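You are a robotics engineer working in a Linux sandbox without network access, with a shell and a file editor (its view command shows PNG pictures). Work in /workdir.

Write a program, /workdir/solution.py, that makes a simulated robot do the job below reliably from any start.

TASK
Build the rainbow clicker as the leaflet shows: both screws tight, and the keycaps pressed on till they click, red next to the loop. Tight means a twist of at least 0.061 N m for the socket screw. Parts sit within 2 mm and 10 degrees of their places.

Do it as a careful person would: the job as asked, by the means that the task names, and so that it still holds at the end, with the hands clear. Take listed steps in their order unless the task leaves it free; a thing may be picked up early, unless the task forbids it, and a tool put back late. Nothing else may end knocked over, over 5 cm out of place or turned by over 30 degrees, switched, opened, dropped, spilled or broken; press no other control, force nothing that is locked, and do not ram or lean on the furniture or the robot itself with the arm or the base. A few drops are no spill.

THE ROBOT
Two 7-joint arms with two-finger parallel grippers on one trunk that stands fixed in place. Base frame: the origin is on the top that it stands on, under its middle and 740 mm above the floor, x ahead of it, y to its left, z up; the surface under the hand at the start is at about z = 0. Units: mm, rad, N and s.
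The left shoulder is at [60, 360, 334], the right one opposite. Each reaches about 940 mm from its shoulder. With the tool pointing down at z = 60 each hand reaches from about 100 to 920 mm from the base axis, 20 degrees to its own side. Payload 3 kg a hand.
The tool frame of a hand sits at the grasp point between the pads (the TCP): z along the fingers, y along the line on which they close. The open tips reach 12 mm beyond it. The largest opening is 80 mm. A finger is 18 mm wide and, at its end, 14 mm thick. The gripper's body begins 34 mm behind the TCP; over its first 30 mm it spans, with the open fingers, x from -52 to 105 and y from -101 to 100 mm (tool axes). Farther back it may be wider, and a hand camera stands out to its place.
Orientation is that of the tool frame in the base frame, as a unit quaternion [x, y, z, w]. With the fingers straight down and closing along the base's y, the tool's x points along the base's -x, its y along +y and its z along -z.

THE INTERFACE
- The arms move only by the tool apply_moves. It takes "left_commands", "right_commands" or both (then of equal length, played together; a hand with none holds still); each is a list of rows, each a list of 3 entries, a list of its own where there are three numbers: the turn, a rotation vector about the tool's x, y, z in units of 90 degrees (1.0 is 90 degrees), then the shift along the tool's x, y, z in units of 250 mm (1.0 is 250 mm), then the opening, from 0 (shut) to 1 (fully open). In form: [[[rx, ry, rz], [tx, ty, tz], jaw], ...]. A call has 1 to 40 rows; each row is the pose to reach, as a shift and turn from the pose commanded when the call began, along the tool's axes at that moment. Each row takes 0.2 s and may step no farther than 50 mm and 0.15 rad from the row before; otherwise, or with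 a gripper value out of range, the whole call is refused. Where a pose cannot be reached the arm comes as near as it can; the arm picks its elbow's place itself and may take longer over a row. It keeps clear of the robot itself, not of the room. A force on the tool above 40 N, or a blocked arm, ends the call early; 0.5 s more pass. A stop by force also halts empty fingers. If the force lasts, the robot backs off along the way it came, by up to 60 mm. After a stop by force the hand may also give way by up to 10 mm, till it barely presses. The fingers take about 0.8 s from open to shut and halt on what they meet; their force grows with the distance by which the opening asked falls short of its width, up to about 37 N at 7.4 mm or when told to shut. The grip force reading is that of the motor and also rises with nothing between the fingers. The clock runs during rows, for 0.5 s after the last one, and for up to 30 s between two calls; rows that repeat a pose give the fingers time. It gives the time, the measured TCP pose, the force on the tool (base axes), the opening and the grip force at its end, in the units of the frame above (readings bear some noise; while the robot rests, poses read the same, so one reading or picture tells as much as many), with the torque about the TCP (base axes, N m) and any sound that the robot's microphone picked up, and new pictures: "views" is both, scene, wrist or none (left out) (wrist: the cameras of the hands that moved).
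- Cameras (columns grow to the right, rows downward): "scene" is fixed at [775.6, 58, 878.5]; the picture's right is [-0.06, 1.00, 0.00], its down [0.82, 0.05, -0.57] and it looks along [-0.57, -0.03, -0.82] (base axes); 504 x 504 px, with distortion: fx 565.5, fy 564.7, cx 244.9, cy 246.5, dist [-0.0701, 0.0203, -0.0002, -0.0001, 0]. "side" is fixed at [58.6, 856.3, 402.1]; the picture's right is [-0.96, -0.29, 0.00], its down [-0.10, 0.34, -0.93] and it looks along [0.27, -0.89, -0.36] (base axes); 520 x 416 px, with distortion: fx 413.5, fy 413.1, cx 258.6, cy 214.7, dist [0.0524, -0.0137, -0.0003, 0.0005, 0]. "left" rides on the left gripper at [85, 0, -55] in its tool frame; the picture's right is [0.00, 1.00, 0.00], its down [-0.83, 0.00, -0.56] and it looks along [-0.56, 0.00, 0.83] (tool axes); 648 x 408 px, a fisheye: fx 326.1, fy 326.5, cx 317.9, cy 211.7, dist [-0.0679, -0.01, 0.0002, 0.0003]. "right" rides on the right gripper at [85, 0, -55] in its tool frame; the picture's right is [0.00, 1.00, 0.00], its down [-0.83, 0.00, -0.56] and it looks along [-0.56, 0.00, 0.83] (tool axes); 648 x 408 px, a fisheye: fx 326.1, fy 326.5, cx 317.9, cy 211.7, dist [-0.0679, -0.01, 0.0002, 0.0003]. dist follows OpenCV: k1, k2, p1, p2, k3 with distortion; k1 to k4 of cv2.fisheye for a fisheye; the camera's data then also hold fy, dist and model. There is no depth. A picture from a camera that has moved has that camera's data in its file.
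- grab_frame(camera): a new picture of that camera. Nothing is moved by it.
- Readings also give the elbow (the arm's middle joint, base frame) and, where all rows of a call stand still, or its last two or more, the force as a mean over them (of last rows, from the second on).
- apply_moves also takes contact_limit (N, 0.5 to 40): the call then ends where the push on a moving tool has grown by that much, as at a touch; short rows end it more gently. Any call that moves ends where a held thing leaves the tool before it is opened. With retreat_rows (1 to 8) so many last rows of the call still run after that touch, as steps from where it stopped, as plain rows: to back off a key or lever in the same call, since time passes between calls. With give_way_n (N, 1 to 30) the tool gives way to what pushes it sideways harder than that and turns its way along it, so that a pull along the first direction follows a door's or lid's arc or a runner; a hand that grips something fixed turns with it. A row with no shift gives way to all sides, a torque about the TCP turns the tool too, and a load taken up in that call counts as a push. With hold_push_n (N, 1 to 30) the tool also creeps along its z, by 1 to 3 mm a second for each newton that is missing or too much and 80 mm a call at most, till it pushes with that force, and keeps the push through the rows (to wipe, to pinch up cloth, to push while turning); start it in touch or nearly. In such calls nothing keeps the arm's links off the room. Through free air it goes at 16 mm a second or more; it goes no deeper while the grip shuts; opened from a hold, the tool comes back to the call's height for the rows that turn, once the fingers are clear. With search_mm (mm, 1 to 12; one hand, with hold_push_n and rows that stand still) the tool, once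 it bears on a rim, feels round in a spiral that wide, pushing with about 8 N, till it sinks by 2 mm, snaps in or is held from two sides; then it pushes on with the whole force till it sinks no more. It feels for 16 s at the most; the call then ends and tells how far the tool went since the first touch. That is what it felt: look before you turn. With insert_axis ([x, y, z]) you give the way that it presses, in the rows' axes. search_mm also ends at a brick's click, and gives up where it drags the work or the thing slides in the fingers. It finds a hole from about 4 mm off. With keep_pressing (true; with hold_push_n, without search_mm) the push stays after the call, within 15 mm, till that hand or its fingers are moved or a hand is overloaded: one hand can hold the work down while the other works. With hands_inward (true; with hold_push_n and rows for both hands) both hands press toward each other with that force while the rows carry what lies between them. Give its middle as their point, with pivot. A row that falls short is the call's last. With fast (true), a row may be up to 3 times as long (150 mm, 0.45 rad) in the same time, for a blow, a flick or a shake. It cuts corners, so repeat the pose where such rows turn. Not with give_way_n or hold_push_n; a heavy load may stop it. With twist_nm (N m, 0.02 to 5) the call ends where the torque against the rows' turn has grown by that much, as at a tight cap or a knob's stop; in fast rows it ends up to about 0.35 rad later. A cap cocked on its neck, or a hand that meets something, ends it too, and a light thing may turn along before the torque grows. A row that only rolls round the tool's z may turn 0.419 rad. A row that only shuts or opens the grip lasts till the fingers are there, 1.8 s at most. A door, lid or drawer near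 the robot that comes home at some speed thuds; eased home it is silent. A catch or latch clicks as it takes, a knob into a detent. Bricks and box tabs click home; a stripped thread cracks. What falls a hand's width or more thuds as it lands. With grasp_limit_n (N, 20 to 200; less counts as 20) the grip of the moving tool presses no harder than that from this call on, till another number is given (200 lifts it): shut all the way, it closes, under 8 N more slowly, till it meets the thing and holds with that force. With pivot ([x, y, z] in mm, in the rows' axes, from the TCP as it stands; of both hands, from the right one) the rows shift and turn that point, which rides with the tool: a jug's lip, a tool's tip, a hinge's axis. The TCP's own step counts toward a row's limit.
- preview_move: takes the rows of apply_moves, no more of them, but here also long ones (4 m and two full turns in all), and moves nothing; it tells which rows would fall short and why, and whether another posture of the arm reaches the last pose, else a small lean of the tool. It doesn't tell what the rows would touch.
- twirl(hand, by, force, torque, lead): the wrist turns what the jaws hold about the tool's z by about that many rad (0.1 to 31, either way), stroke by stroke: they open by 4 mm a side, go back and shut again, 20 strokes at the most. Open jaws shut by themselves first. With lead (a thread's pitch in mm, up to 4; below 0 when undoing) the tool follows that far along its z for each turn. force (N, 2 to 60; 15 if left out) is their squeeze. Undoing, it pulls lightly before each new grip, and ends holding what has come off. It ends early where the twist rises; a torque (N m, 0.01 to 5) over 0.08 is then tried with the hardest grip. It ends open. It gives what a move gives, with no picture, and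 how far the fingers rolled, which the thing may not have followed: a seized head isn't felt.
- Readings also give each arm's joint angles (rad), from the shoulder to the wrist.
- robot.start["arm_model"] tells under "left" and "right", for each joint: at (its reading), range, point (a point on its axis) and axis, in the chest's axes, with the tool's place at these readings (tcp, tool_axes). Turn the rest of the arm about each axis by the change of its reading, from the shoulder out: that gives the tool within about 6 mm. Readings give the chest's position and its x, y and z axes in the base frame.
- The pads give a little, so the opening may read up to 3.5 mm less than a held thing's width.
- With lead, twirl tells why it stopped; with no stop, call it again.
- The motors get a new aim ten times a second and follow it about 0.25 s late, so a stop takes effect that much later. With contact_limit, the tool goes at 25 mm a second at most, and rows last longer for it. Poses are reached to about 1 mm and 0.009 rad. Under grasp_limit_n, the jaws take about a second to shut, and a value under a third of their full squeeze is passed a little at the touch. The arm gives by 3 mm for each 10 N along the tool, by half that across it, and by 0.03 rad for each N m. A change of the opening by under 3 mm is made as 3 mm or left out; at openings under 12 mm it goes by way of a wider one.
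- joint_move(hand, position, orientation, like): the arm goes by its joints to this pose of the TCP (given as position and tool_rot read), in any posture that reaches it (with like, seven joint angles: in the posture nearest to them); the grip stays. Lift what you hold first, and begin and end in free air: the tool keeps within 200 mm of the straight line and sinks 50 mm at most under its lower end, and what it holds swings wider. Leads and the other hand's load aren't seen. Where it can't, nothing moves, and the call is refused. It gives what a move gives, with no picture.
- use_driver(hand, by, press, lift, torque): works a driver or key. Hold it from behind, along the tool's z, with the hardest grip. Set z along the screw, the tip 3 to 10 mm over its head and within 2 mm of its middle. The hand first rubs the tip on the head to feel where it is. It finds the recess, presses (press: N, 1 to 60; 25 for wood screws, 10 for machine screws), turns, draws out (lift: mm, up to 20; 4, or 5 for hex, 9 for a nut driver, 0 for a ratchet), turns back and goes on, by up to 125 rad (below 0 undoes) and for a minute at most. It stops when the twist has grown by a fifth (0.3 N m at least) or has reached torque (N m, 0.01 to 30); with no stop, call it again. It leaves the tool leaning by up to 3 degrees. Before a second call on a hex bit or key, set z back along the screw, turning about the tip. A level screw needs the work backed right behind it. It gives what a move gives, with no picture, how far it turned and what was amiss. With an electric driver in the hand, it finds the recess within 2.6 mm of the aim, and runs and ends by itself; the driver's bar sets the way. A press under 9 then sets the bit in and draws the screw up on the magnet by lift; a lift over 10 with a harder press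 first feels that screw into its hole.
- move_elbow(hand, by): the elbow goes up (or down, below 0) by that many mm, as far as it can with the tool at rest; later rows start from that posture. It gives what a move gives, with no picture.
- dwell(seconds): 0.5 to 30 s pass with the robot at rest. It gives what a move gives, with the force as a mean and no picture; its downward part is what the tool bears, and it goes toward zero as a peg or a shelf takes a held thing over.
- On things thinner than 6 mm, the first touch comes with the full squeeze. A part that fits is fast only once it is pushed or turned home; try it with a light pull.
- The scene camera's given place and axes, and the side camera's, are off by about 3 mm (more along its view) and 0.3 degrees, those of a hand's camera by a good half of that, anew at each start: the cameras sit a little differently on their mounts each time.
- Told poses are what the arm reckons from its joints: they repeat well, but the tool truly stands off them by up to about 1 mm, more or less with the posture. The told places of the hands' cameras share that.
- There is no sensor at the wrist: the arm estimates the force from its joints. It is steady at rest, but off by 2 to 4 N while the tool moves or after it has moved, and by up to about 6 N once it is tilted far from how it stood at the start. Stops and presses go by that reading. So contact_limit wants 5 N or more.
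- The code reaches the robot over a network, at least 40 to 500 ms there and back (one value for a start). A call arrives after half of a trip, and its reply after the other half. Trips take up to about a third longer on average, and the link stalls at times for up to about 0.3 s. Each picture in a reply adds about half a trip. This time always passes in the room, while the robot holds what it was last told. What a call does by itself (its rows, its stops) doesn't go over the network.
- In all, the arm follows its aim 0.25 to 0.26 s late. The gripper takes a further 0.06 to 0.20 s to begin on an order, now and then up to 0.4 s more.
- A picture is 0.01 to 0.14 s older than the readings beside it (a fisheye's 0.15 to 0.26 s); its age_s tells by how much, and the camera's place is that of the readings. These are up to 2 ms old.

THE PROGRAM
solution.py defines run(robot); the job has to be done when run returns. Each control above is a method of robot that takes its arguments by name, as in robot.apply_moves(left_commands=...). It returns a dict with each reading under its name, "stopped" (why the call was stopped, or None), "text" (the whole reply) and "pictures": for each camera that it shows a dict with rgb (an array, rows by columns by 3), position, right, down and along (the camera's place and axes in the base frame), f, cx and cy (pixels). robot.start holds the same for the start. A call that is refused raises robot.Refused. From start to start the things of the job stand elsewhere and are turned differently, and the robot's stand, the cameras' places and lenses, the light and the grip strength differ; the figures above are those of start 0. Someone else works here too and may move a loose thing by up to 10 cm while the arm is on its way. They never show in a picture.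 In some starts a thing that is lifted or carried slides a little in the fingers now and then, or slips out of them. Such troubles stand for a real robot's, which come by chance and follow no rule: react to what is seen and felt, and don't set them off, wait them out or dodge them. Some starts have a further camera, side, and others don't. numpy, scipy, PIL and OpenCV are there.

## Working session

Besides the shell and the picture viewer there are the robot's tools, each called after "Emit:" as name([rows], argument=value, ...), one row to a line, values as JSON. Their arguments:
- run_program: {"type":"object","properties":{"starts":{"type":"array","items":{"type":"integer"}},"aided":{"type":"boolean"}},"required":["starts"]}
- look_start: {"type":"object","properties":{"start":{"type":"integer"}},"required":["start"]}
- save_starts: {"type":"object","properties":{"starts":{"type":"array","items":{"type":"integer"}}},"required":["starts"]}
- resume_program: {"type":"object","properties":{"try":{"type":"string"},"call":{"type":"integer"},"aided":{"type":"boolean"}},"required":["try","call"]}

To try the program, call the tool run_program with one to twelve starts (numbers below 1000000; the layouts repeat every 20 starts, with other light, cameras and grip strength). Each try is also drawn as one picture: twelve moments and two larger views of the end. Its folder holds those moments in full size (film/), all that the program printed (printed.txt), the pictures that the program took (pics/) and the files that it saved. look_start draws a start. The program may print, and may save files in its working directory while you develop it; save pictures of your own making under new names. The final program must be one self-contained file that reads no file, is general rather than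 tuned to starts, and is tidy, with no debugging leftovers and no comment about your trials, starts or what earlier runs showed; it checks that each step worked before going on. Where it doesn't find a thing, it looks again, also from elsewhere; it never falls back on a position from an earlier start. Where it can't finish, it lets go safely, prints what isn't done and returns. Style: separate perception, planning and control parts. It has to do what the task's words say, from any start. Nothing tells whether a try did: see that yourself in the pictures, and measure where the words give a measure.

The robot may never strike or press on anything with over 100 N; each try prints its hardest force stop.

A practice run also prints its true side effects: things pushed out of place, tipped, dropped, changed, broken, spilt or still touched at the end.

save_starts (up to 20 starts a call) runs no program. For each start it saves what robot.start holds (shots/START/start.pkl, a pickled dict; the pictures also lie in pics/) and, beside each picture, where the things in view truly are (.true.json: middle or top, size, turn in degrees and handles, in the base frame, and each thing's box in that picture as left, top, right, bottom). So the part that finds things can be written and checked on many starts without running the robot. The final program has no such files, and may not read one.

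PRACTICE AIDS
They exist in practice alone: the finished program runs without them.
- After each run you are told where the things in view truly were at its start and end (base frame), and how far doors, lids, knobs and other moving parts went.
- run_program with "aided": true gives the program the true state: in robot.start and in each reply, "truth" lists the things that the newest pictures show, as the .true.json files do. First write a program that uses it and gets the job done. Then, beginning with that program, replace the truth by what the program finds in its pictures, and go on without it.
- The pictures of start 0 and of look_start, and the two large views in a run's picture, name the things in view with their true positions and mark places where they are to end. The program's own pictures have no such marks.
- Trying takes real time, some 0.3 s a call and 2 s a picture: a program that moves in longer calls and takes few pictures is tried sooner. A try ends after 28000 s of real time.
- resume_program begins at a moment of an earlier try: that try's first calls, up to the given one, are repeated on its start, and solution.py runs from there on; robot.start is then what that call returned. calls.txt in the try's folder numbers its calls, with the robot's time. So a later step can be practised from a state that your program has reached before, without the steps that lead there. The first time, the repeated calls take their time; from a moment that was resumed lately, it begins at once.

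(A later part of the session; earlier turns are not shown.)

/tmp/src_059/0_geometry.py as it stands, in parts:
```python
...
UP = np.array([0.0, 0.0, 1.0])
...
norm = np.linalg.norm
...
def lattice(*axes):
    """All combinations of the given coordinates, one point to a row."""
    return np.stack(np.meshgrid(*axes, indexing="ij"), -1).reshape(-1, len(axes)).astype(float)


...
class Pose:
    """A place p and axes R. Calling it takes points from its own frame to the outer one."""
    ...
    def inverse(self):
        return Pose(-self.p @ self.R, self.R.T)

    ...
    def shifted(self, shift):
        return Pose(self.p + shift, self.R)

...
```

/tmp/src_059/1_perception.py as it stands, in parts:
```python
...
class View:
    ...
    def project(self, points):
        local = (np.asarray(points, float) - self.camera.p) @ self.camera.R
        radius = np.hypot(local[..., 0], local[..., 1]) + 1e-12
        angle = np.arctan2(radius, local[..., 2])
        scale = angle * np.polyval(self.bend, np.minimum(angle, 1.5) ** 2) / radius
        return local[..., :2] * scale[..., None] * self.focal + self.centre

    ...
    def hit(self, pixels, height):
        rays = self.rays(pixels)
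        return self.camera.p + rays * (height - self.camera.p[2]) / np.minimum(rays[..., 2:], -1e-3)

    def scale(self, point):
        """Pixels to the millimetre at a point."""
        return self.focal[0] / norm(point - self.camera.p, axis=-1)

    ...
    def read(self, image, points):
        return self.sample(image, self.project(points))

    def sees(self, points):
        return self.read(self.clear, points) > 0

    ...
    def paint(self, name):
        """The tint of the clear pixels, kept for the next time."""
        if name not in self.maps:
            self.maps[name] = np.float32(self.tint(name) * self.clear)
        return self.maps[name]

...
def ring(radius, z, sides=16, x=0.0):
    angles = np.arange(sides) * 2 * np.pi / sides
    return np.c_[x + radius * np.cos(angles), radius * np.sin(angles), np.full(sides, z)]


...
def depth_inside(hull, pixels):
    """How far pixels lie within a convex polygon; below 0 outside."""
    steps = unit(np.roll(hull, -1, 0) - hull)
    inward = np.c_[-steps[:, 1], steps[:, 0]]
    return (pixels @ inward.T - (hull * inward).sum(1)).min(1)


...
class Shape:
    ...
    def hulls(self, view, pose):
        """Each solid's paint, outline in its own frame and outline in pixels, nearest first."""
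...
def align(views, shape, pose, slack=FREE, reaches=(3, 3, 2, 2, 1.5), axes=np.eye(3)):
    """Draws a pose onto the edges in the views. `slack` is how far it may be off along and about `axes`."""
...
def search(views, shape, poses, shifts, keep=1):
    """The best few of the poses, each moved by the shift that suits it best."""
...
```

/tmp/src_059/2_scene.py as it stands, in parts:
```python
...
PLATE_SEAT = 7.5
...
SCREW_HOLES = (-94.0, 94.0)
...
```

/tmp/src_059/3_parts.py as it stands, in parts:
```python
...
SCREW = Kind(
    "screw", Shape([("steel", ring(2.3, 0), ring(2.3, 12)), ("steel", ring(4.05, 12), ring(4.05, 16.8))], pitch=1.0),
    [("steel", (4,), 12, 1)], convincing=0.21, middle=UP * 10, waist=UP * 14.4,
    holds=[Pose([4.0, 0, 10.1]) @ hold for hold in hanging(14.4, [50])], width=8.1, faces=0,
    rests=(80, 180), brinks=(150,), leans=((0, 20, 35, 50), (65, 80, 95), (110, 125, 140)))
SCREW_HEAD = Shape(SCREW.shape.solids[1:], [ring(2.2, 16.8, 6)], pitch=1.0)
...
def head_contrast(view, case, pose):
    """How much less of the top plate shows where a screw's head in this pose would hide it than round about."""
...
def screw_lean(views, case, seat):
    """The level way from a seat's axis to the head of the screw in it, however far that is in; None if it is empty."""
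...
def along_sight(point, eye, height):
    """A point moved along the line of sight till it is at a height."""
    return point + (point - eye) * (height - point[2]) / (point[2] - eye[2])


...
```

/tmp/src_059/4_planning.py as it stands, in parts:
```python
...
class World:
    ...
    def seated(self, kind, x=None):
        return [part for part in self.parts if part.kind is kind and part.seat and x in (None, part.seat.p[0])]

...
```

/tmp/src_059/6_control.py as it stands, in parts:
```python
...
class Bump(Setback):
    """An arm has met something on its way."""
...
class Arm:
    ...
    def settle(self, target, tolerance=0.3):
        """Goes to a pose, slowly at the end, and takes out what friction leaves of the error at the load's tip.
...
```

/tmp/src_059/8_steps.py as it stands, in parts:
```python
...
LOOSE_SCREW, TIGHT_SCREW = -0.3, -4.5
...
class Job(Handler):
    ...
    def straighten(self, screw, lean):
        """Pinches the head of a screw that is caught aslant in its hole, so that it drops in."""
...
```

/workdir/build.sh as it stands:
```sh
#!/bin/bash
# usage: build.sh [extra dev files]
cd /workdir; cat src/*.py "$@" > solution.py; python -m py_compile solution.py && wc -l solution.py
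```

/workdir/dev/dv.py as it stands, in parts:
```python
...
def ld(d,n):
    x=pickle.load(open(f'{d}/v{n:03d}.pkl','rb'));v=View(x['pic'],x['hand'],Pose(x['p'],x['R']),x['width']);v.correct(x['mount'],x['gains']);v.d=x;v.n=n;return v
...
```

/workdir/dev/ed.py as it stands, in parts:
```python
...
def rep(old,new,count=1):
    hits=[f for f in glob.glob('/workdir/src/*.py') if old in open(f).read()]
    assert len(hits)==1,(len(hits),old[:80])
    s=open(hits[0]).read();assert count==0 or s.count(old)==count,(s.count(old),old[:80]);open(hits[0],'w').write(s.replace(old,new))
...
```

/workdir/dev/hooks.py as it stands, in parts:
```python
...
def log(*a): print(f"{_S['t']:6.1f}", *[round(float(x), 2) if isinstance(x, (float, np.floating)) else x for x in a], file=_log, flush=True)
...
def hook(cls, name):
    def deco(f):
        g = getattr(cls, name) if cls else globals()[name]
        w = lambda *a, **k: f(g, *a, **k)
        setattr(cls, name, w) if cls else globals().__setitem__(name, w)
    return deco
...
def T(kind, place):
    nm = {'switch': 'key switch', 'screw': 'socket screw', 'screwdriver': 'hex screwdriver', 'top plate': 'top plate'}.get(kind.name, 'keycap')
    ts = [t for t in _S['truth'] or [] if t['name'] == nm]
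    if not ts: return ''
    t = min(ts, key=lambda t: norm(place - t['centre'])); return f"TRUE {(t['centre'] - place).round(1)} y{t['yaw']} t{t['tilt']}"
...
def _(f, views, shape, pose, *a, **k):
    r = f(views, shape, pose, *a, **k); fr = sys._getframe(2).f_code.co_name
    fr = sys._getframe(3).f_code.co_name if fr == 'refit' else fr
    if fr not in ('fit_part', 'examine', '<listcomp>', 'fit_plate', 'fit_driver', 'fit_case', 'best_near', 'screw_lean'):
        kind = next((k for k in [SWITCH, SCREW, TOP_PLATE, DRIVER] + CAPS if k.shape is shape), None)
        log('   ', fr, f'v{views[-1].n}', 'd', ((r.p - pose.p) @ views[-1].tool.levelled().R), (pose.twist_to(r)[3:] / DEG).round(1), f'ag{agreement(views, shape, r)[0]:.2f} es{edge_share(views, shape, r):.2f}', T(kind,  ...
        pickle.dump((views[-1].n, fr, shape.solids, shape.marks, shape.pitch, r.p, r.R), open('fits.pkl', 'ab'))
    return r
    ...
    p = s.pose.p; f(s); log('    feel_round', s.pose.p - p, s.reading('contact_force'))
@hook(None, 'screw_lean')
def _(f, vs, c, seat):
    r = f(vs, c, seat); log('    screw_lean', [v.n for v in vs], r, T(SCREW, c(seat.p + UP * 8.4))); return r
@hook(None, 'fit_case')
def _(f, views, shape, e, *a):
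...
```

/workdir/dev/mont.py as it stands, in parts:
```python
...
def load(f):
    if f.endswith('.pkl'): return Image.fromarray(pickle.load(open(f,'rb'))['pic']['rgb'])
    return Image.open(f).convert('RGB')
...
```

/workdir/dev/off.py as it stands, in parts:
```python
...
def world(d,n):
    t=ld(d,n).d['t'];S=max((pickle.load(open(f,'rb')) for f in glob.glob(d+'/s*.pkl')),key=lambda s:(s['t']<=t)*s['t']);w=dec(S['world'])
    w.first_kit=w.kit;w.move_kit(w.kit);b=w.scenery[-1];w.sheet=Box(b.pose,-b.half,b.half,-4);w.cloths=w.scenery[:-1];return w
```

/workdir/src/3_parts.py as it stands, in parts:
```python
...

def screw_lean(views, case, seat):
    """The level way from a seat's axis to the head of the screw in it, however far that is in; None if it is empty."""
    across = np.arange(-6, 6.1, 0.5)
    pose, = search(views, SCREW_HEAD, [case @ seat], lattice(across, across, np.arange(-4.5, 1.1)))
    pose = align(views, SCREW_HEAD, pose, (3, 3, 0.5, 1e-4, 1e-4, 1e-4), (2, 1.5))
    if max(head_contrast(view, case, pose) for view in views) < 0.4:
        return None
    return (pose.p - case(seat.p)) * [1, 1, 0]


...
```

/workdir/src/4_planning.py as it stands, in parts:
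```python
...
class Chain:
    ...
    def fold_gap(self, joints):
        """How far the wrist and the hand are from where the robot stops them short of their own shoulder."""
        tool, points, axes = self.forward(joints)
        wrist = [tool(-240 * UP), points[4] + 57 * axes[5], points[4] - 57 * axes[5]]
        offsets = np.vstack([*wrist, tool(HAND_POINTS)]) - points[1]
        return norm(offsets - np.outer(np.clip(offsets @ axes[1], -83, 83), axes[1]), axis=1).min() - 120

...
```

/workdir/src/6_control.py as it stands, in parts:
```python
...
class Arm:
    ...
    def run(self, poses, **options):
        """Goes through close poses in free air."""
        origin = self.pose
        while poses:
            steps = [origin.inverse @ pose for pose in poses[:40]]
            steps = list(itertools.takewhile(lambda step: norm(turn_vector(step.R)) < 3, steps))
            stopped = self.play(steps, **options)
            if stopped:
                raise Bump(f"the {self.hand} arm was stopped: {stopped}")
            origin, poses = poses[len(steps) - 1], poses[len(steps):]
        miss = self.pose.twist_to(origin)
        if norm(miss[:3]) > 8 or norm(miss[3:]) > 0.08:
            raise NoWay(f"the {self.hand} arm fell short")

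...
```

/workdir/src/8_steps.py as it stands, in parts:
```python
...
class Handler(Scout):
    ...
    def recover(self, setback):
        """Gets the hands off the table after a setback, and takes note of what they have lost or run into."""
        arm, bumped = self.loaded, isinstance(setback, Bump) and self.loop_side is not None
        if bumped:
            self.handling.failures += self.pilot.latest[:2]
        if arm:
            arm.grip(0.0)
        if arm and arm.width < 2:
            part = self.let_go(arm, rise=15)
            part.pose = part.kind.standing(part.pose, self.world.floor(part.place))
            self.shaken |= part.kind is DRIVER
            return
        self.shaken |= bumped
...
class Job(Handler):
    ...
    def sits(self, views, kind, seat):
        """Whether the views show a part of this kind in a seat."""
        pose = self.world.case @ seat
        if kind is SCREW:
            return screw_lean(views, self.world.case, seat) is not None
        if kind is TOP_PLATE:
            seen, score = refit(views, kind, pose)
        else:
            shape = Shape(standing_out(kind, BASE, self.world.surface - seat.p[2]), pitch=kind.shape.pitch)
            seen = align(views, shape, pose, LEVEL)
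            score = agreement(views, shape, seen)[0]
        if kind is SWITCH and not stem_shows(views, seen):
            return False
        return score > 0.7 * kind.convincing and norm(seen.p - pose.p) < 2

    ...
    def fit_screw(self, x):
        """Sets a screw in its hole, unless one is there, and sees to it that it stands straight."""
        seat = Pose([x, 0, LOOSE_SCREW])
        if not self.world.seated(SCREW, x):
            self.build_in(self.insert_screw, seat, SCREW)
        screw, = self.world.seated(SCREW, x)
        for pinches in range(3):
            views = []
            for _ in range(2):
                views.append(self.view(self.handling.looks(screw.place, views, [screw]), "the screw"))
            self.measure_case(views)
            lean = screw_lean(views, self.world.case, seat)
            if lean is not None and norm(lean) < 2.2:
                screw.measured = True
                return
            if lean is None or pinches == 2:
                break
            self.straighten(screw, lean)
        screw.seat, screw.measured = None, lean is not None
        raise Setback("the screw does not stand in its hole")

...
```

View /workdir/pics/a.png

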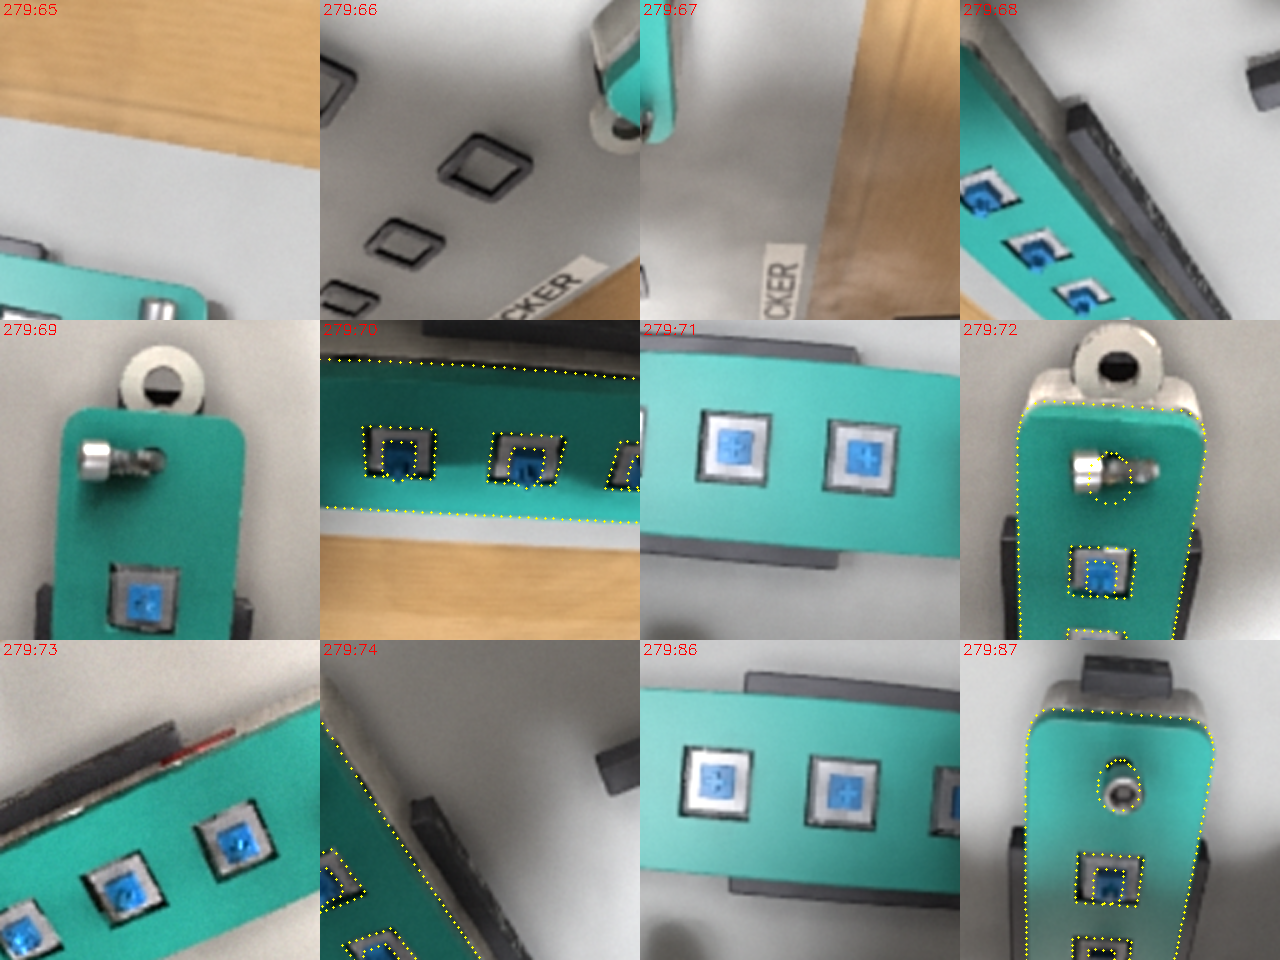

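```bash
cd /workdir && sed -n 1,357p src/1_perception.py; grep -h "screw_lean \[[0-9]*, " runs/*/log.txt | awk '{print $NF}' | sort | uniq -c | sort -k2 | tr '\n' ' '; ls -d runs/*/v000.pkl | cut -d_ -f1 | uniq -c
```

```text
# ======================================================================================
# Perception: pictures
# ======================================================================================

CAP_COLOURS = ("red", "orange", "yellow", "green", "blue", "purple")
# Lowest and highest hue (degrees) and least saturation of each paint under white light.
PAINTS = {
    "red": (-20, 7, 0.3), "orange": (9, 24, 0.45), "yellow": (40, 66, 0.32),
    "green": (100, 148, 0.25), "blue": (200, 240, 0.3), "purple": (252, 305, 0.22),
    "teal": (158, 187, 0.25), "stem": (194, 226, 0.33), "wood": (24, 40, 0.24), "handle": (72, 150, 0.3),
}
LOOKALIKES = (("stem", "blue"), ("green", "handle"))
EDGE_DIRECTIONS = 8
NO_SHIFT = np.zeros((1, 3))


class View:
    """One picture of a hand's fisheye camera."""

    def __init__(self, picture, hand, tool, opening):
        left, _, right = np.linalg.svd(np.column_stack([picture[k] for k in ("right", "down", "along")]))
        self.told = Pose(picture["position"], left @ right)
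        self.picture, self.hand, self.tool, self.opening = picture, hand, tool, opening
        self.focal = np.array([picture["f"], picture["fy"]])
        self.centre = np.array([picture["cx"], picture["cy"]])
        self.bend = np.r_[picture["dist"][::-1], 1.0]
        self.correct(np.zeros(6), np.ones(3))

    def correct(self, mount, gains):
        """Starts afresh from the picture, with the camera's true mount and its white balance."""
        for name in ("smooth", "edges"):
            vars(self).pop(name, None)
        self.camera, self.gains, self.maps = self.told.nudged(mount), np.float32(gains), {}
        self.clear = np.zeros(self.picture["rgb"].shape[:2], np.uint8)
        cv2.circle(self.clear, [int(c) for c in self.centre], int(0.95 * self.focal[0]), 1, -1)
        self.clear[:3] = self.clear[-3:] = 0
        self.cover(finger_boxes(self.tool, self.opening))
        rim = self.project(self.tool(lattice([21], np.linspace(-110, 110, 23), [-31])))
        cv2.fillPoly(self.clear, [np.int32(np.vstack([rim, rim[::-1] + [0, 300]]))], 0)

    def cover(self, boxes):
        """Rules out the pixels that these boxes take up."""
        self.clear = self.uncovered(boxes)

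    def uncovered(self, boxes):
        """The clear pixels that these boxes do not take up."""
        mask = self.clear.copy()
        for box in boxes:
            points = box.points(3 if box.half.max() < 30 else 9, box.margin)
            points = points[unit(points - self.camera.p) @ self.camera.R[:, 2] > 0.1]
            if len(points):
                cv2.fillConvexPoly(mask, cv2.convexHull(np.int32(np.round(self.project(points)))), 0)
        return mask

    def project(self, points):
        local = (np.asarray(points, float) - self.camera.p) @ self.camera.R
        radius = np.hypot(local[..., 0], local[..., 1]) + 1e-12
        angle = np.arctan2(radius, local[..., 2])
        scale = angle * np.polyval(self.bend, np.minimum(angle, 1.5) ** 2) / radius
        return local[..., :2] * scale[..., None] * self.focal + self.centre

    def rays(self, pixels):
        flat = (np.asarray(pixels, float) - self.centre) / self.focal
        angle = bent = norm(flat, axis=-1, keepdims=True) + 1e-12
        for _ in range(8):
            angle = bent / np.polyval(self.bend, angle ** 2)
        return np.concatenate([flat / bent * np.sin(angle), np.cos(angle)], -1) @ self.camera.R.T

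    def hit(self, pixels, height):
        rays = self.rays(pixels)
        return self.camera.p + rays * (height - self.camera.p[2]) / np.minimum(rays[..., 2:], -1e-3)

    def scale(self, point):
        """Pixels to the millimetre at a point."""
        return self.focal[0] / norm(point - self.camera.p, axis=-1)

    def sample(self, image, pixels):
        flat = np.float32(pixels).reshape(-1, 2)
        rows = np.resize(flat, (len(flat) // 1024 + 1, 1024, 2))
        values = cv2.remap(image, rows, None, cv2.INTER_LINEAR).reshape(-1, *image.shape[2:])
        return values[:len(flat)].reshape(np.shape(pixels)[:-1] + image.shape[2:])

    def read(self, image, points):
        return self.sample(image, self.project(points))

    def sees(self, points):
        return self.read(self.clear, points) > 0

    @property
    def rgb(self):
        return np.float32(self.picture["rgb"] * self.gains)

    @cached_property
    def smooth(self):
        return cv2.GaussianBlur(self.rgb, (0, 0), 0.8)

    def glitter(self):
        """How surely each pixel lies in fine detail that is more than grain and runs more than one way."""
        light = cv2.GaussianBlur(self.smooth, (0, 0), 2)
        detail = (self.smooth - light) / (light.mean(2, keepdims=True) + 25)
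        dx, dy = cv2.Sobel(detail, -1, 1, 0) / 8, cv2.Sobel(detail, -1, 0, 1) / 8
        xx, yy, xy = (cv2.GaussianBlur((a * b).sum(2), (0, 0), 2) for a, b in ((dx, dx), (dy, dy), (dx, dy)))
        weakest = np.sqrt(np.maximum(0, 0.47 * (xx + yy) - np.hypot((xx - yy) / 2, xy)))
        grain = np.median(weakest[self.clear > 0]) + 0.001
        return ramp(weakest, 1.1 * grain, 2.8 * grain)

    def tint(self, name):
        """How surely each pixel shows a paint, from 0 to 1."""
        hue, saturation, value = cv2.split(cv2.cvtColor(self.smooth, cv2.COLOR_RGB2HSV))
        if name == "black":
            backdrop = cv2.medianBlur(np.uint8(np.minimum(value, 254)), 81)
            return ramp(value / (backdrop + 1), 0.62, 0.38) * ramp(saturation, 0.6, 0.4)
        if name == "plain":
            return ramp(saturation, 0.42, 0.22)
        if name == "grey":
            return self.tint("plain") * (1 - self.paint("black"))
        if name == "steel":
            return 0.35 + 0.45 * self.glitter()
        low, high, least = PAINTS[name]
        if name == "orange":  # it looks yellower where the red channel is burnt out
            high = high + 7 * (self.picture["rgb"][..., 0] > 248)
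        beyond = np.abs(wrap(hue - (low + high) / 2, 360)) - (high - low) / 2
        return ramp(beyond, 2, -2) * ramp(saturation, least - 0.07, least + 0.07) * ramp(saturation * value, 5, 11)

    def paint(self, name):
        """The tint of the clear pixels, kept for the next time."""
        if name not in self.maps:
            self.maps[name] = np.float32(self.tint(name) * self.clear)
        return self.maps[name]

    @cached_property
    def edges(self):
        """For each direction across an edge, how surely each pixel lies on such an edge."""
        light = cv2.GaussianBlur(self.smooth.mean(2), (0, 0), 4) + 25
        dx, dy = (cv2.Sobel(self.smooth, -1, *order) / 8 / light[..., None] for order in ((1, 0), (0, 1)))
        angles = np.arange(EDGE_DIRECTIONS) * np.pi / EDGE_DIRECTIONS
        slope = np.array([norm(dx * np.float32(np.cos(a)) + dy * np.float32(np.sin(a)), axis=2) for a in angles])
        along = np.roll(slope, EDGE_DIRECTIONS // 2, 0)
        return np.float16((slope - along) / (slope + along + 0.07) * self.clear)


# ======================================================================================
# Perception: shapes and how they are fitted to pictures
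# ======================================================================================

def ring(radius, z, sides=16, x=0.0):
    angles = np.arange(sides) * 2 * np.pi / sides
    return np.c_[x + radius * np.cos(angles), radius * np.sin(angles), np.full(sides, z)]


def hexagon(radius, z):
    return ring(radius, z, 6)[:, [1, 0, 2]]


def oblong(length, width, z, corner=0.0, x=0.0):
    signs = np.array([(1, 1), (-1, 1), (-1, -1), (1, -1)])
    angles = (np.arange(4)[:, None] + (np.linspace(0, 1, 4) if corner else 0)) * np.pi / 2
    arcs = corner * np.stack([np.cos(angles), np.sin(angles)], -1)
    flat = ((signs * (np.array([length, width]) / 2 - corner))[:, None] + arcs).reshape(-1, 2)
    return np.c_[flat + [x, 0], np.full(len(flat), z)]


def square(side, z, corner=0.0, x=0.0):
    return oblong(side, side, z, corner, x)


def walk(loop, pitch):
    """Evenly spaced points on a closed line, and its direction at each."""
    steps = np.roll(loop, -1, 0) - loop
    ends = np.cumsum(norm(steps, axis=1))
    at = np.arange(pitch / 2, ends[-1], pitch)
    index = np.searchsorted(ends, at)
    directions = unit(steps)[index]
    return loop[index] + steps[index] - directions * (ends[index] - at)[:, None], directions


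def depth_inside(hull, pixels):
    """How far pixels lie within a convex polygon; below 0 outside."""
    steps = unit(np.roll(hull, -1, 0) - hull)
    inward = np.c_[-steps[:, 1], steps[:, 0]]
    return (pixels @ inward.T - (hull * inward).sum(1)).min(1)


def edge_layers(normals):
    """Which of a view's edge maps goes with each direction across a line."""
    return np.int32(np.round(np.arctan2(normals[:, 1], normals[:, 0]) / np.pi * EDGE_DIRECTIONS)) % EDGE_DIRECTIONS


class Shape:
    """Convex painted solids, in stacks that stand along x, and lines that show on faces turned up."""

    def __init__(self, solids=(), marks=(), pitch=1.5):
        self.solids = [(paint, np.vstack(loops)) for paint, *loops in solids]
        self.marks = [np.vstack(x) for x in zip(*(walk(loop, pitch) for loop in marks))]
        self.pitch = pitch

    def hulls(self, view, pose):
        """Each solid's paint, outline in its own frame and outline in pixels, nearest first."""
        eye = pose.inverse(view.camera.p)

        def remoteness(solid):
            low, high = solid[1].min(0), solid[1].max(0)
            aside = np.inf if high[0] - low[0] > 50 else abs(round((low[0] + high[0]) / 2) - eye[0])
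            return aside, max(low[2] - eye[2], eye[2] - high[2])

        hulls = []
        for paint, corners in sorted(self.solids, key=remoteness):
            pixels = view.project(pose(corners))
            order = cv2.convexHull(np.float32(pixels), returnPoints=False)[:, 0]
            hulls.append((paint, corners[order], pixels[order]))
        return hulls

    def lines(self, view, pose, hulls):
        """The lines that show: paint within, own points, pixels and outward normals of each."""
        found = [(paint, *walk(loop, self.pitch), hulls[:index] + [h for h in hulls[index + 1:] if h[0] == paint])
                 for index, (paint, loop, _) in enumerate(hulls)]
        if self.marks and pose.inverse(view.camera.p)[2] > self.marks[0][:, 2].max():
            found.append((None, *self.marks, [h for h in hulls if h[1][:, 2].max() > self.marks[0][0, 2] + 0.3]))
        for paint, points, directions, nearer in found:
            pixels = view.project(pose(points))
            for _, _, hull in nearer:
                shown = depth_inside(hull, pixels) < 0.1
                points, directions, pixels = points[shown], directions[shown], pixels[shown]
            if len(points):
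                along = unit(view.project(pose(points + 0.1 * directions)) - pixels)
                yield paint, points, pixels, np.c_[along[:, 1], -along[:, 0]]

    def agreement(self, view, pose, shifts=NO_SHIFT):
        """How well the picture bears out the shape at this pose, for each of some small shifts."""
        height, width = view.clear.shape
        moves = np.int32(np.round(view.project(pose.p + shifts) - view.project(pose.p))) @ [1, width]

        def total(image, pixels, layer=0):
            index = np.int32(np.round(pixels)) @ [1, width] + layer * height * width
            return image.ravel().take(index[:, None] + moves, mode="clip").sum(0, dtype=float)

        hulls = self.hulls(view, pose)
        edge = length = fill = area = 0
        for _, _, pixels, normals in self.lines(view, pose, hulls):
            edge += total(view.edges, pixels, edge_layers(normals))
            length += 0.7 * total(view.clear, pixels) + 0.3 * len(pixels)
        if hulls:
            every = np.vstack([hull for _, _, hull in hulls])
            step = self.pitch * view.scale(pose.p)
            grid = lattice(*[np.arange(low, high, step) for low, high in zip(every.min(0), every.max(0))])
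            for paint, _, hull in hulls:
                within = depth_inside(hull, grid) > 0
                fill += total(view.paint(paint), grid[within]) - 0.6 * total(view.clear, grid[within])
                area += within.sum()
                grid = grid[~within]
        return edge / (length + 1e-9) + fill / (area + 1e-9)

    def misfit(self, view, pose, reach):
        """Finds the picture's edges within `reach` pixels of the shape's lines.

        Gives the matched points, the pixels that each moves per mm along the base's axes, the
        pixels that it has to move, and how many points were in sight.
        """
        steps = np.arange(-reach - 2, reach + 2.01, 0.5)
        terms, in_sight = [], 0
        for paint, points, pixels, normals in self.lines(view, pose, self.hulls(view, pose)):
            scan = pixels[:, None] + normals[:, None] * steps[:, None]
            aside = (normals[:, ::-1] * [1, -1])[:, None]
            colour = sum(view.sample(view.smooth, scan + k * aside) for k in (-1, 0, 1)) / 3
            slope = norm(colour[:, 4:-2] - colour[:, 2:-4], axis=2) / (colour.mean((1, 2))[:, None] + 25)
            before, here, after = slope[:, :-2], slope[:, 1:-1], slope[:, 2:]
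            merit = np.sqrt(here) * (here >= before) * (here >= after) * (here > 0.045)
            merit *= np.exp(-0.5 * (steps[4:-4] / reach) ** 2)
            if paint in PAINTS:
                sure = view.sample(view.paint(paint), scan)
                merit *= ramp(sure[:, :-8] - sure[:, 8:], 0.1, 0.7)
            elif paint == "black":
                merit *= colour[:, 5:-3].sum(2) > colour[:, 3:-5].sum(2)
            best = np.arange(len(points)), merit.argmax(1)
            peak = (before[best] - after[best]) / (before[best] - 2 * here[best] + after[best] - 1e-9)
            offset = steps[4:-4][best[1]] + 0.25 * np.clip(peak, -1, 1)
            shown = view.sample(view.clear, scan[:, 1:-1]).all(1)
            in_sight += shown.sum()
            world = pose(points)
            gain = ((view.project(world[:, None] + 0.1 * np.eye(3)) - pixels[:, None]) * normals[:, None]).sum(2)
            terms.append(np.c_[world, gain * 10, offset][shown & (merit[best] > 0)])
        terms = np.vstack(terms + [np.zeros((0, 7))])
        return terms[:, :3], terms[:, 3:6], terms[:, 6], in_sight


def twist_gains(frame, points, gains):
    """How edge points move in a picture when a frame that carries them is nudged."""
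    return np.c_[gains @ frame.R, cross(points - frame.p, gains) @ frame.R]


def robust_weights(offsets, reach):
    return 1 / (1 + (offsets / max(0.5, reach / 3)) ** 2)


# How far a pose may be drawn along and about the base's axes.
FREE = (3, 3, 3, 0.3, 0.3, 0.3)
LEVEL = (3, 3, 0.01, 1e-4, 1e-4, 0.3)
# From how many pixels off, round by round, edges draw a large shape whose pose is known only roughly.
FROM_AFAR = (12, 10, 8, 6, 4, 3, 2, 2)


def align(views, shape, pose, slack=FREE, reaches=(3, 3, 2, 2, 1.5), axes=np.eye(3)):
    """Draws a pose onto the edges in the views. `slack` is how far it may be off along and about `axes`."""
    stiffness, moved = np.diag(1 / np.square(slack)), np.zeros(6)
    for reach in reaches:
        frame = Pose(pose.p, axes)
        matrix, pull = stiffness.copy(), -stiffness @ moved
        for view in views:
            points, gains, offsets, _ = shape.misfit(view, pose, reach)
            rows = twist_gains(frame, points, gains)
            weighted = rows.T * robust_weights(offsets, reach)
            matrix += weighted @ rows
            pull += weighted @ offsets
        twist = np.linalg.solve(matrix, pull)
        pose, moved = frame.nudged(twist) @ frame.inverse @ pose, moved + twist
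    return pose


def edge_share(views, shape, pose):
    """The share of the shape's lines in sight that lie on an edge of the picture."""
    misfits = [shape.misfit(view, pose, 2) for view in views]
    return sum((np.abs(m[2]) < 1).sum() for m in misfits) / max(8, sum(m[3] for m in misfits))


def agreement(views, shape, pose, shifts=NO_SHIFT):
    return np.mean([shape.agreement(view, pose, shifts) for view in views], 0)


def search(views, shape, poses, shifts, keep=1):
    """The best few of the poses, each moved by the shift that suits it best."""
    ranked = []
    for pose in poses:
        scores = agreement(views, shape, pose, shifts)
        ranked.append((scores.max(), pose.shifted(shifts[scores.argmax()])))
    return [pose for _, pose in sorted(ranked, key=lambda entry: -entry[0])[:keep]]


def sweep(views, shape, pose, span=12.0):
    """Slides a level shape by up to `span`, and turns it a little, to where its lines lie best on edges."""
    for step, count in ((1.5, int(span / 1.5)), (0.5, 3)):
        across = step * np.arange(-count, count + 1)
        trials = lattice(across, across, step / 100 * np.arange(-4, 5))
        merits = -1e-3 * norm(trials, axis=1)
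        for view in views:
            lines = list(shape.lines(view, pose, shape.hulls(view, pose)))
            points, normals = (np.vstack([line[k] for line in lines]) for k in (1, 3))
            size = 1 + 2 * int(step * view.scale(pose(points)).max() / 2 + 0.3)
            edges = np.array([cv2.dilate(one, np.ones((size, size))) for one in np.float32(view.edges)]) * view.clear
            for batch in np.array_split(np.arange(len(trials)), len(trials) // 1000 + 1):
                moved = points + trials[batch, None] * [1, 1, 0] + trials[batch, None, 2:] * cross(UP, points)
                pixels = np.clip(np.int32(np.round(view.project(pose(moved)))), 0, np.array(edges.shape[:0:-1]) - 1)
                merits[batch] += edges[edge_layers(normals), pixels[..., 1], pixels[..., 0]] @ view.scale(pose(points))
        x, y, angle = trials[merits.argmax()]
        pose = pose.nudged([x, y, 0, 0, 0, angle])
    return pose


     29 t0       1 t14       1 t21       1 t75       6 t80       2 t86       1 t89       1 t90       1 runs/041
      3 runs/042
      1 runs/043
      3 runs/058
     12 runs/059
```

```bash
cd /workdir && cat > /tmp/a.py <<'E'
exec(open('/workdir/dev/off.py').read())
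import re
def shank(views,case,pose):
    """share of non-teal along best heading"""
    head=case.inverse(pose.p)*[1,1,0]+UP*(PLATE_SEAT+3)
    pts=case(head+np.stack([ring(r,0,36) for r in np.arange(7,11.1,1)],1))
    out=[]
    for v in views:
        back=case.inverse(np.array([[along_sight(p,v.camera.p,case.p[2]+PLATE_SEAT) for p in row] for row in pts]))
        ok=(np.abs(np.abs(back[...,0])-90)<13)&(np.abs(back[...,1])<18)&v.sees(pts)
        px=v.project(pts.reshape(-1,3))
        for _,_,h in SCREW.shape.hulls(v,pose): ok&=(depth_inside(h,px)<-1.0*v.scale(pose.p)).reshape(ok.shape)
        out.append((((1-v.read(v.paint('teal'),pts))*ok).sum(1),ok.sum(1)))
    a=sum(o[0] for o in out);n=sum(o[1] for o in out)
    return (a/np.maximum(n,4)).max().round(2)
def area(v,case,pose):
    patch = lattice(np.arange(79, 102.1, 0.5), np.arange(-16, 16.1, 0.5), [PLATE_SEAT])
    patch = patch[norm(patch - [SCREW_HOLES[1], 0, PLATE_SEAT], axis=1) > 3.6]
    points = case(patch * [np.sign(case.inverse(pose.p)[0]), 1, 1]);points = points[v.sees(points)]
    depth = depth_inside(SCREW_HEAD.hulls(v, pose)[0][2], v.project(points)) / v.scale(points)
    teal = v.read(v.paint("teal"), points)
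    return round(float((1-teal[(depth<-1)&(depth>-10)]).sum()/4))
for f in sorted(glob.glob('runs/0[45]*/log.txt')):
    d=f[:-8]
    for l in open(f):
        m=re.search(r'screw_lean (\[\d+(, \d+)?\]) (.*)',l)
        if m:
            vs=[ld(d,n) for n in eval(m[1])];case=Pose(*vs[-1].d['case'])
            try: case=Pose(*ld(d,eval(m[1])[-1]+1).d['case'])
            except Exception: pass
            x=min(SCREW_HOLES,key=lambda x:norm(case([x,0,0])-vs[0].tool.p));seat=Pose([x,0,LOOSE_SCREW])
            across = np.arange(-6, 6.1, 0.5)
            pose, = search(vs, SCREW_HEAD, [case @ seat], lattice(across, across, np.arange(-4.5, 1.1)))
            pose = align(vs, SCREW_HEAD, pose, (3, 3, 0.5, 1e-4, 1e-4, 1e-4), (2, 1.5))
            print(d[5:],m[1],m[3],'|',shank(vs,case,pose),[area(v,case,pose) for v in vs],[round(float(head_contrast(v,case,pose)),2) for v in vs])
E
python /tmp/a.py
```

```text
058_start16 [63] [ 0.01 -0.34 -0.  ] TRUE [ 0.  -0.7  0.3] y16.0 t0 | 0.07 [1] [0.82]
058_start16 [64, 65] [-0.05  0.81  0.  ] TRUE [0.2 0.6 0.3] y16.0 t0 | 0.32 [0, 2] [1.0, 0.56]
058_start5 [72] [ 0.38 -0.04 -0.  ] TRUE [-0.4 -0.3 -0.2] y-13.0 t0 | 0.08 [1] [0.83]
058_start5 [73, 74] [0.52 0.27 0.  ] TRUE [ 0.1  0.2 -0.2] y-13.0 t0 | 0.06 [0, 0] [1.0, 0.64]
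058_start9 [67] [-1.11  0.98 -0.  ] TRUE [-1.5  0.7  0.8] y-37.0 t0 | 0.09 [2] [1.0]
058_start9 [68, 69] [-0.37  0.08  0.  ] TRUE [-1.2  0.2  0.8] y-37.0 t0 | 0.0 [0, 0] [1.0, 0.9]
059_start262 [77] [-0.09  0.41 -0.  ] TRUE [ 0.   1.5 -0.1] y-150.0 t0 | 0.12 [2] [0.87]
059_start262 [78, 79] [ 0.94  0.13 -0.  ] TRUE [ 0.9  0.4 -0.1] y-150.0 t0 | 0.28 [70, 3] [0.62, 0.7]
059_start262 [89] [-0.2  -0.61  0.  ] TRUE [ 0.2 -0.2 -0.1] y-5.0 t0 | 0.12 [2] [1.0]
059_start262 [90, 91] [-0.84 -0.12 -0.  ] TRUE [ 0.4 -0.6 -0.1] y-5.0 t0 | 0.29 [0, 7] [1.0, 0.61]
059_start263 [63] [ 0.88 -0.45 -0.  ] TRUE [ 1.1  0.3 -0. ] y-105.0 t0 | 0.04 [3] [1.0]
059_start263 [64, 65] [ 0.45 -0.35  0.  ] TRUE [ 0.5 -0.4 -0. ] y-105.0 t0 | 0.0 [0, 0] [0.99, 0.91]
059_start263 [75] [ 0.57 -0.42 -0.  ] TRUE [ 0.5 -0.5 -0. ] y1.0 t0 | 0.07 [2] [1.0]
059_start263 [76, 77] [-0.03 -0.33  0.  ] TRUE [ 0.5 -0.8 -0. ] y1.0 t0 | 0.09 [0, 0] [1.0, 0.8]
059_start266 [64] [-4.63  4.82 -0.  ] TRUE [-3.   2.6  0.3] y-23.0 t21 | 0.2 [4] [0.96]
059_start266 [65, 66] [-3.59  3.25 -0.  ] TRUE [-2.1  1.6  0.3] y-23.0 t21 | 0.05 [0, 0] [0.99, 0.98]
059_start266 [67, 68] [-1.37  3.12 -0.  ] TRUE [-0.1  1.4  0.3] y-30.0 t14 | 0.01 [0, 1] [0.99, 0.96]
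059_start266 [69, 70] [ 0.02 -0.37  0.  ] TRUE [ 0.8 -0.3  0.3] y-28.0 t0 | 0.0 [0, 0] [0.93, 0.97]
059_start266 [80] [ 0.06  0.42 -0.  ] TRUE [-0.3 -0.5  0.3] y-12.0 t0 | 0.06 [2] [0.87]
059_start266 [81, 82] [ 0.04 -0.65  0.  ] TRUE [-0.3 -0.9  0.3] y-12.0 t0 | 0.0 [0, 0] [1.0, 0.41]
059_start268 [66] [ 0.92  1.02 -0.  ] TRUE [0.2 0.9 0.8] y-93.0 t0 | 0.0 [2] [1.0]
059_start268 [67, 68] [-0.    0.36  0.  ] TRUE [-0.3  0.   0.8] y-93.0 t0 | 0.0 [0, 0] [1.0, 0.85]
059_start268 [78] [ 0.86 -0.36  0.  ] TRUE [ 0.7 -0.4  0.8] y1.0 t0 | 0.02 [1] [1.0]
059_start268 [79, 80] [ 0.46  2.09 -0.  ] TRUE [ 0.6 -0.4  0.8] y1.0 t0 | 0.4 [102, 1] [0.39, 0.77]
059_start273 [90] [ 0.28 -0.04 -0.  ] TRUE [-0.1  0.6  0.8] y56.0 t0 | 0.05 [2] [0.88]
059_start273 [91, 92] [-0.49  0.46  0.  ] TRUE [-0.4  1.2  0.8] y56.0 t0 | 0.0 [0, 0] [0.99, 0.71]
059_start273 [102] [ 0.21 -0.11 -0.  ] TRUE [0.1 0.3 0.8] y-24.0 t0 | 0.09 [1] [0.82]
059_start273 [103, 104] [0.91 0.54 0.  ] TRUE [0.7 0.7 0.8] y-24.0 t0 | 0.0 [0, 0] [1.0, 0.59]
059_start275 [90] [ 0.03  0.46 -0.  ] TRUE [-0.1  0.5  0.4] y171.0 t0 | 0.06 [2] [0.87]
059_start275 [91, 92] [-0.39  0.33  0.  ] TRUE [0.5 0.1 0.4] y171.0 t0 | 0.0 [0, 0] [1.0, 0.89]
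059_start275 [106] [-0.42 -0.04 -0.  ] TRUE [-0.3 -0.5  0.4] y7.0 t0 | 0.12 [2] [0.87]
059_start275 [107, 108] [-0.6   0.28 -0.  ] TRUE [-0.8  0.1  0.4] y7.0 t0 | 0.25 [0, 0] [1.0, 0.83]
059_start277 [66] [-1.02  0.12 -0.  ] TRUE [-0.9 -0.   0.1] y-27.0 t0 | 0.07 [1] [1.0]
059_start277 [67, 68] [ 0.36 -0.42  0.  ] TRUE [0.5 0.2 0.1] y-27.0 t0 | 0.0 [1, 0] [0.99, 0.62]
059_start277 [78] [-0.05 -0.05 -0.  ] TRUE [0.3 0.5 0.1] y-95.0 t0 | 0.06 [4] [0.86]
059_start277 [79, 80] [ 0.3  -0.38 -0.  ] TRUE [0.4 0.1 0.1] y-95.0 t0 | 0.25 [26, 7] [0.8, 0.73]
059_start279 [65] None TRUE [-6.7 -0.9  1.8] y-89.0 t75 | 0.78 [40] [0.39]
059_start279 [66] None TRUE [-6.7 -0.9  1.8] y-89.0 t75 | 0.5 [2] [0.37]
059_start279 [67] None TRUE [-6.7 -0.9  1.8] y-89.0 t75 | 1.0 [57] [0.17]
059_start279 [68] [-5.95  2.95  0.  ] TRUE [-6.7 -0.9  1.8] y-89.0 t75 | 0.64 [13] [0.56]
059_start279 [69, 70] [-4.75 -2.05 -0.  ] TRUE [-6.4 -0.2  1.8] y-89.0 t75 | 0.82 [42, 2] [0.47, 0.66]
059_start279 [71, 72] [-4.32  0.44 -0.  ] TRUE [1.3 0.1 2.8] y-85.0 t80 | 1.0 [24, 35] [0.69, 0.84]
059_start279 [73, 74] [ 0.16 -0.22 -0.  ] TRUE [ 6.2 -0.9  1.8] y-94.0 t89 | 1.0 [43, 38] [0.74, 0.85]
059_start279 [85] [-0.46  1.25 -0.  ] TRUE [-0.1  0.7 -0.2] y31.0 t0 | 0.2 [2] [1.0]
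059_start279 [86, 87] [-0.47  1.88 -0.  ] TRUE [ 0.3  0.4 -0.2] y31.0 t0 | 0.4 [27, 0] [0.47, 0.93]
059_start279 [96, 97] [ 6.   -1.26 -0.  ] TRUE [11.7 -1.4  2.8] y-63.0 t80 | 1.0 [17, 34] [0.65, 0.6]
059_start279 [98, 99] [ 1.61 -0.5  -0.  ] TRUE [ 6.6 -1.4  1.8] y-84.0 t86 | 1.0 [34, 36] [0.62, 0.78]
059_start279 [108, 109] [ 1.23 -6.04 -0.  ] TRUE [ 6.5 -3.4  2.8] y-29.0 t80 | 1.0 [27, 37] [0.77, 0.62]
059_start279 [110, 111] [ 3.55 -1.42 -0.  ] TRUE [ 8.  -1.3  2.8] y-63.0 t80 | 1.0 [26, 28] [0.83, 0.7]
059_start279 [112, 113] [-0.11  0.04 -0.  ] TRUE [ 6.4 -0.6  1.8] y3.0 t86 | 1.0 [37, 42] [0.45, 0.55]
059_start279 [122, 123] [-6.03 -3.9  -0.  ] TRUE [-0.3 -4.7  2.8] y74.0 t80 | 1.0 [29, 20] [0.73, 0.78]
059_start279 [124, 125] [ 0.46 -4.04 -0.  ] TRUE [ 6.  -4.8  2.8] y83.0 t80 | 1.0 [33, 42] [0.78, 0.68]
059_start279 [126, 127] [ 0.06 -0.05 -0.  ] TRUE [ 5.9 -1.1  1.8] y86.0 t90 | 1.0 [38, 45] [0.79, 0.82]
059_start279 [142, 143] [-0.08 -0.23 -0.  ] TRUE [ 0.1 -1.1 -4.1] y45.0 t0 | 0.0 [0, 0] [0.87, 0.9]
059_start279 [152, 153] [ 0.1  -0.12 -0.  ] TRUE [-0.  -0.7 -4.1] y44.0 t0 | 0.06 [0, 0] [0.9, 0.84]
059_start279 [162, 163] [ 0.04 -0.15 -0.  ] TRUE [ 0.3 -0.6 -4.1] y44.0 t0 | 0.08 [23, 0] [0.8, 0.78]
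059_start281 [78] [ 0.59 -0.14 -0.  ] TRUE [-0.  -0.5  0.4] y-10.0 t0 | 0.17 [3] [0.9]
059_start281 [79, 80] [ 0.44 -0.48  0.  ] TRUE [ 0.4 -0.5  0.4] y-10.0 t0 | 0.0 [0, 0] [1.0, 0.57]
059_start281 [90] [-0.28 -0.52 -0.  ] TRUE [ 0.  -0.7  0.4] y-41.0 t0 | 0.0 [1] [0.88]
059_start281 [91, 92] [ 0.11 -0.47 -0.  ] TRUE [ 0.3 -0.4  0.4] y-41.0 t0 | 0.03 [0, 0] [1.0, 0.97]
059_start284 [59] [ 0.31  0.34 -0.  ] TRUE [ 0.1 -0.2  0.7] y-9.0 t0 | 0.0 [1] [0.85]
059_start284 [60, 61] [0.11 0.42 0.  ] TRUE [0.5 0.1 0.7] y-9.0 t0 | 0.0 [0, 0] [0.95, 0.99]
059_start284 [71] [ 0.32  0.3  -0.  ] TRUE [0.3 0.  0.7] y28.0 t0 | 0.12 [2] [0.87]
059_start284 [72, 73] [0.01 0.42 0.  ] TRUE [0.3 0.5 0.7] y28.0 t0 | 0.0 [0, 0] [1.0, 0.91]
059_start296 [89] [ 0.51  0.5  -0.  ] TRUE [-0.2  0.4 -0.2] y11.0 t0 | 0.0 [1] [1.0]
059_start296 [90, 91] [0.45 1.08 0.  ] TRUE [-0.2  0.9 -0.2] y11.0 t0 | 0.0 [0, 0] [1.0, 0.59]
059_start296 [114] [-0.09  1.17 -0.  ] TRUE [-0.5  0.2 -0.2] y11.0 t0 | 0.12 [3] [0.99]
059_start296 [115, 116] [0.43 0.32 0.  ] TRUE [-0.3 -0.5 -0.2] y11.0 t0 | 0.05 [0, 0] [0.97, 0.68]
059_start298 [74] [-0.23 -0.39 -0.  ] TRUE [-1.1 -0.6  0.3] y-77.0 t0 | 0.2 [3] [0.8]
059_start298 [75, 76] [-0.7  -0.25  0.  ] TRUE [-1.1 -0.7  0.3] y-77.0 t0 | 0.0 [0, 0] [1.0, 0.72]
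059_start298 [86] [ 0.07 -0.14 -0.  ] TRUE [-0.3 -0.3  0.3] y16.0 t0 | 0.0 [1] [0.81]
059_start298 [87, 88] [-0.4  -0.58  0.  ] TRUE [-0.4 -0.5  0.3] y16.0 t0 | 0.08 [0, 0] [1.0, 0.8]
```

```bash
cd /workdir && cat dev/ed.py dev/ride.py && cat > /tmp/e.py <<'E'
import sys;sys.path.insert(0,'dev');from ed import *
rep('''def screw_lean(views, case, seat):
    """The level way from a seat's axis to the head of the screw in it, however far that is in; None if it is empty."""
''','''def find_head(views, case, seat):
    """The upright pose that fits the head of the screw in a seat, however far that is in; None if there is none."""
''')
rep('''    if max(head_contrast(view, case, pose) for view in views) < 0.4:
        return None
    return (pose.p - case(seat.p)) * [1, 1, 0]
''','''    return pose if max(head_contrast(view, case, pose) for view in views) >= 0.4 else None


def shank_shows(views, case, head):
    """Whether a shank sticks out over the top plate from a screw's head, so that the screw must have toppled."""
    spokes = np.vstack([ring(radius, PLATE_SEAT + 3, 36) for radius in range(7, 12)])
    points, hidden, counted = case(case.inverse(head.p) * [1, 1, 0] + spokes), 0, 0
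    for view in views:
        pixels = view.project(points)
        behind = case.inverse(view.hit(pixels, case.p[2] + PLATE_SEAT))
        counts = view.sees(points) & (np.abs(behind[:, :2]) < (103, 18)).all(1)
        for _, _, hull in SCREW.shape.hulls(view, head):
            counts &= depth_inside(hull, pixels) < -view.scale(head.p)
        hidden += (counts * (1 - view.read(view.paint("teal"), points))).reshape(-1, 36).sum(0)
        counted += counts.reshape(-1, 36).sum(0)
    shares = hidden / np.maximum(counted, 4)
    return shares.max() - np.median(shares[counted > 0]) > 0.6
''')
rep('''            return screw_lean(views, self.world.case, seat) is not None
''','''            return find_head(views, self.world.case, seat) is not None
''')
rep('''            lean = screw_lean(views, self.world.case, seat)
            if lean is not None and norm(lean) < 2.2:
                screw.measured = True
                return
            if lean is None or pinches == 2:
                break
            self.straighten(screw, lean)
        screw.seat, screw.measured = None, lean is not None
''','''            head = find_head(views, self.world.case, seat)
            if head is None or shank_shows(views, self.world.case, head):
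                break
            lean = (head.p - self.world.case(seat.p)) * [1, 1, 0]
            if norm(lean) < 2.2:
                screw.measured = True
                return
            if pinches < 2:
                self.straighten(screw, lean)
        screw.seat, screw.measured = None, head is not None
''')
rep('points[4] - 57 * axes[5]]','points[4] - 95 * axes[5]]')
rep('''            if stopped:
                raise Bump(f"the {self.hand} arm was stopped: {stopped}")
            origin''','''            if stopped:
                raise (NoWay if "robot's body" in stopped else Bump)(f"the {self.hand} arm was stopped: {stopped}")
            origin''')
rep('''        if bumped:
            self.handling.failures''','''        if bumped or isinstance(setback, NoWay) and self.pilot:
            self.handling.failures''')
E
python /tmp/e.py && python - <<'E'
s=open('/workdir/dev/hooks.py').read()
a=s.index("@hook(None, 'screw_lean')");b=s.index("@hook(None, 'fit_case')")
s=s[:a]+'''@hook(None, 'find_head')
def _(f, vs, c, seat):
    r = f(vs, c, seat); log('    screw_lean', [v.n for v in vs], r and (r.p - c(seat.p)), T(SCREW, c(seat.p + UP * 8.4))); return r
@hook(None, 'shank_shows')
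def _(f, *a):
    r = f(*a); log('    shank_shows', r); return r
'''+s[b:]
s=s.replace("'best_near', 'screw_lean'","'best_near', 'find_head'")
open('/workdir/dev/hooks.py','w').write(s)
E
```

```text
import glob
def rep(old,new,count=1):
    hits=[f for f in glob.glob('/workdir/src/*.py') if old in open(f).read()]
    assert len(hits)==1,(len(hits),old[:80])
    s=open(hits[0]).read();assert count==0 or s.count(old)==count,(s.count(old),old[:80]);open(hits[0],'w').write(s.replace(old,new))
def span(start,end,new):
    """replace from start up to (not including) end"""
    hits=[f for f in glob.glob('/workdir/src/*.py') if start in open(f).read()]
    assert len(hits)==1,(len(hits),start)
    s=open(hits[0]).read();assert s.count(start)==1,start;a=s.index(start);b=s.index(end,a+len(start)) if end else len(s);open(hits[0],'w').write(s[:a]+new+s[b:])
# practice only: sets the case on an end stop, to exercise the recovery
@hook(Job, 'steps')
def _(f, s):
    steps = list(f(s))
    def ride(side, by):
        if _S.get(('rode', side, by)): return
        _S['rode', side, by] = 1
        c = s.world.case
        o, arm = s.pilot.take(s.handling.touches(c([82 * side, 0, -6]), HANDS, 56.0, quarters=(0, 2)), 'ride')
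        arm.settle(o.poses[1], tolerance=1); arm.grip(0.0)
        piv = c @ Pose([-104 * side, 0, -16]); t0 = arm.pose
        arm.run([piv @ Pose(R=turn([0, -a * side, 0])) @ piv.inverse @ t0 for a in np.linspace(0.01, 0.065, 6)])
        arm.nudge(c.R[:, 0] * side * by, pace=3); arm.grip(56.0); arm.nudge(UP * 40); s.shaken = True
    def seat_plate():
        s.world.loose(TOP_PLATE) and s.build_in(s.insert_plate, Pose(UP * PLATE_SEAT), TOP_PLATE)
    R = lambda *a: ('ride', partial(ride, *a))
    return steps[:2] + [R(1, 7), steps[2], R(-1, 8), steps[7], ('plate', seat_plate), R(-1, 6), R(1, 10), steps[9]]
```

```bash
cd /workdir && cat > dev/topple.py <<'E'
# practice only: lets the screws go beside their holes, to exercise the recovery
@hook(Job, 'steps')
def _(f, s):
    steps = list(f(s)); return steps[:3] + steps[8:11]
@hook(Handler, 'feel_in')
def _(f, s, arm, tool, **k):
    if arm.load.kind is SCREW:
        key = ('top', len(s.world.seated(SCREW))); _S[key] = _S.get(key, 0) + 1
        if _S[key] <= 1:
            rng = np.random.default_rng(int(abs(tool.p[0]) * 1000)); a = rng.uniform(0, 6.3); d = np.array([np.cos(a), np.sin(a), 0]) * rng.uniform(3.5, 7)
            log('TOPPLE', d); arm.settle(tool.shifted(d + UP * 4.5)); return
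    return f(s, arm, tool, **k)
E
./build.sh dev/hooks.py dev/topple.py
```

```text
3105 solution.py
```

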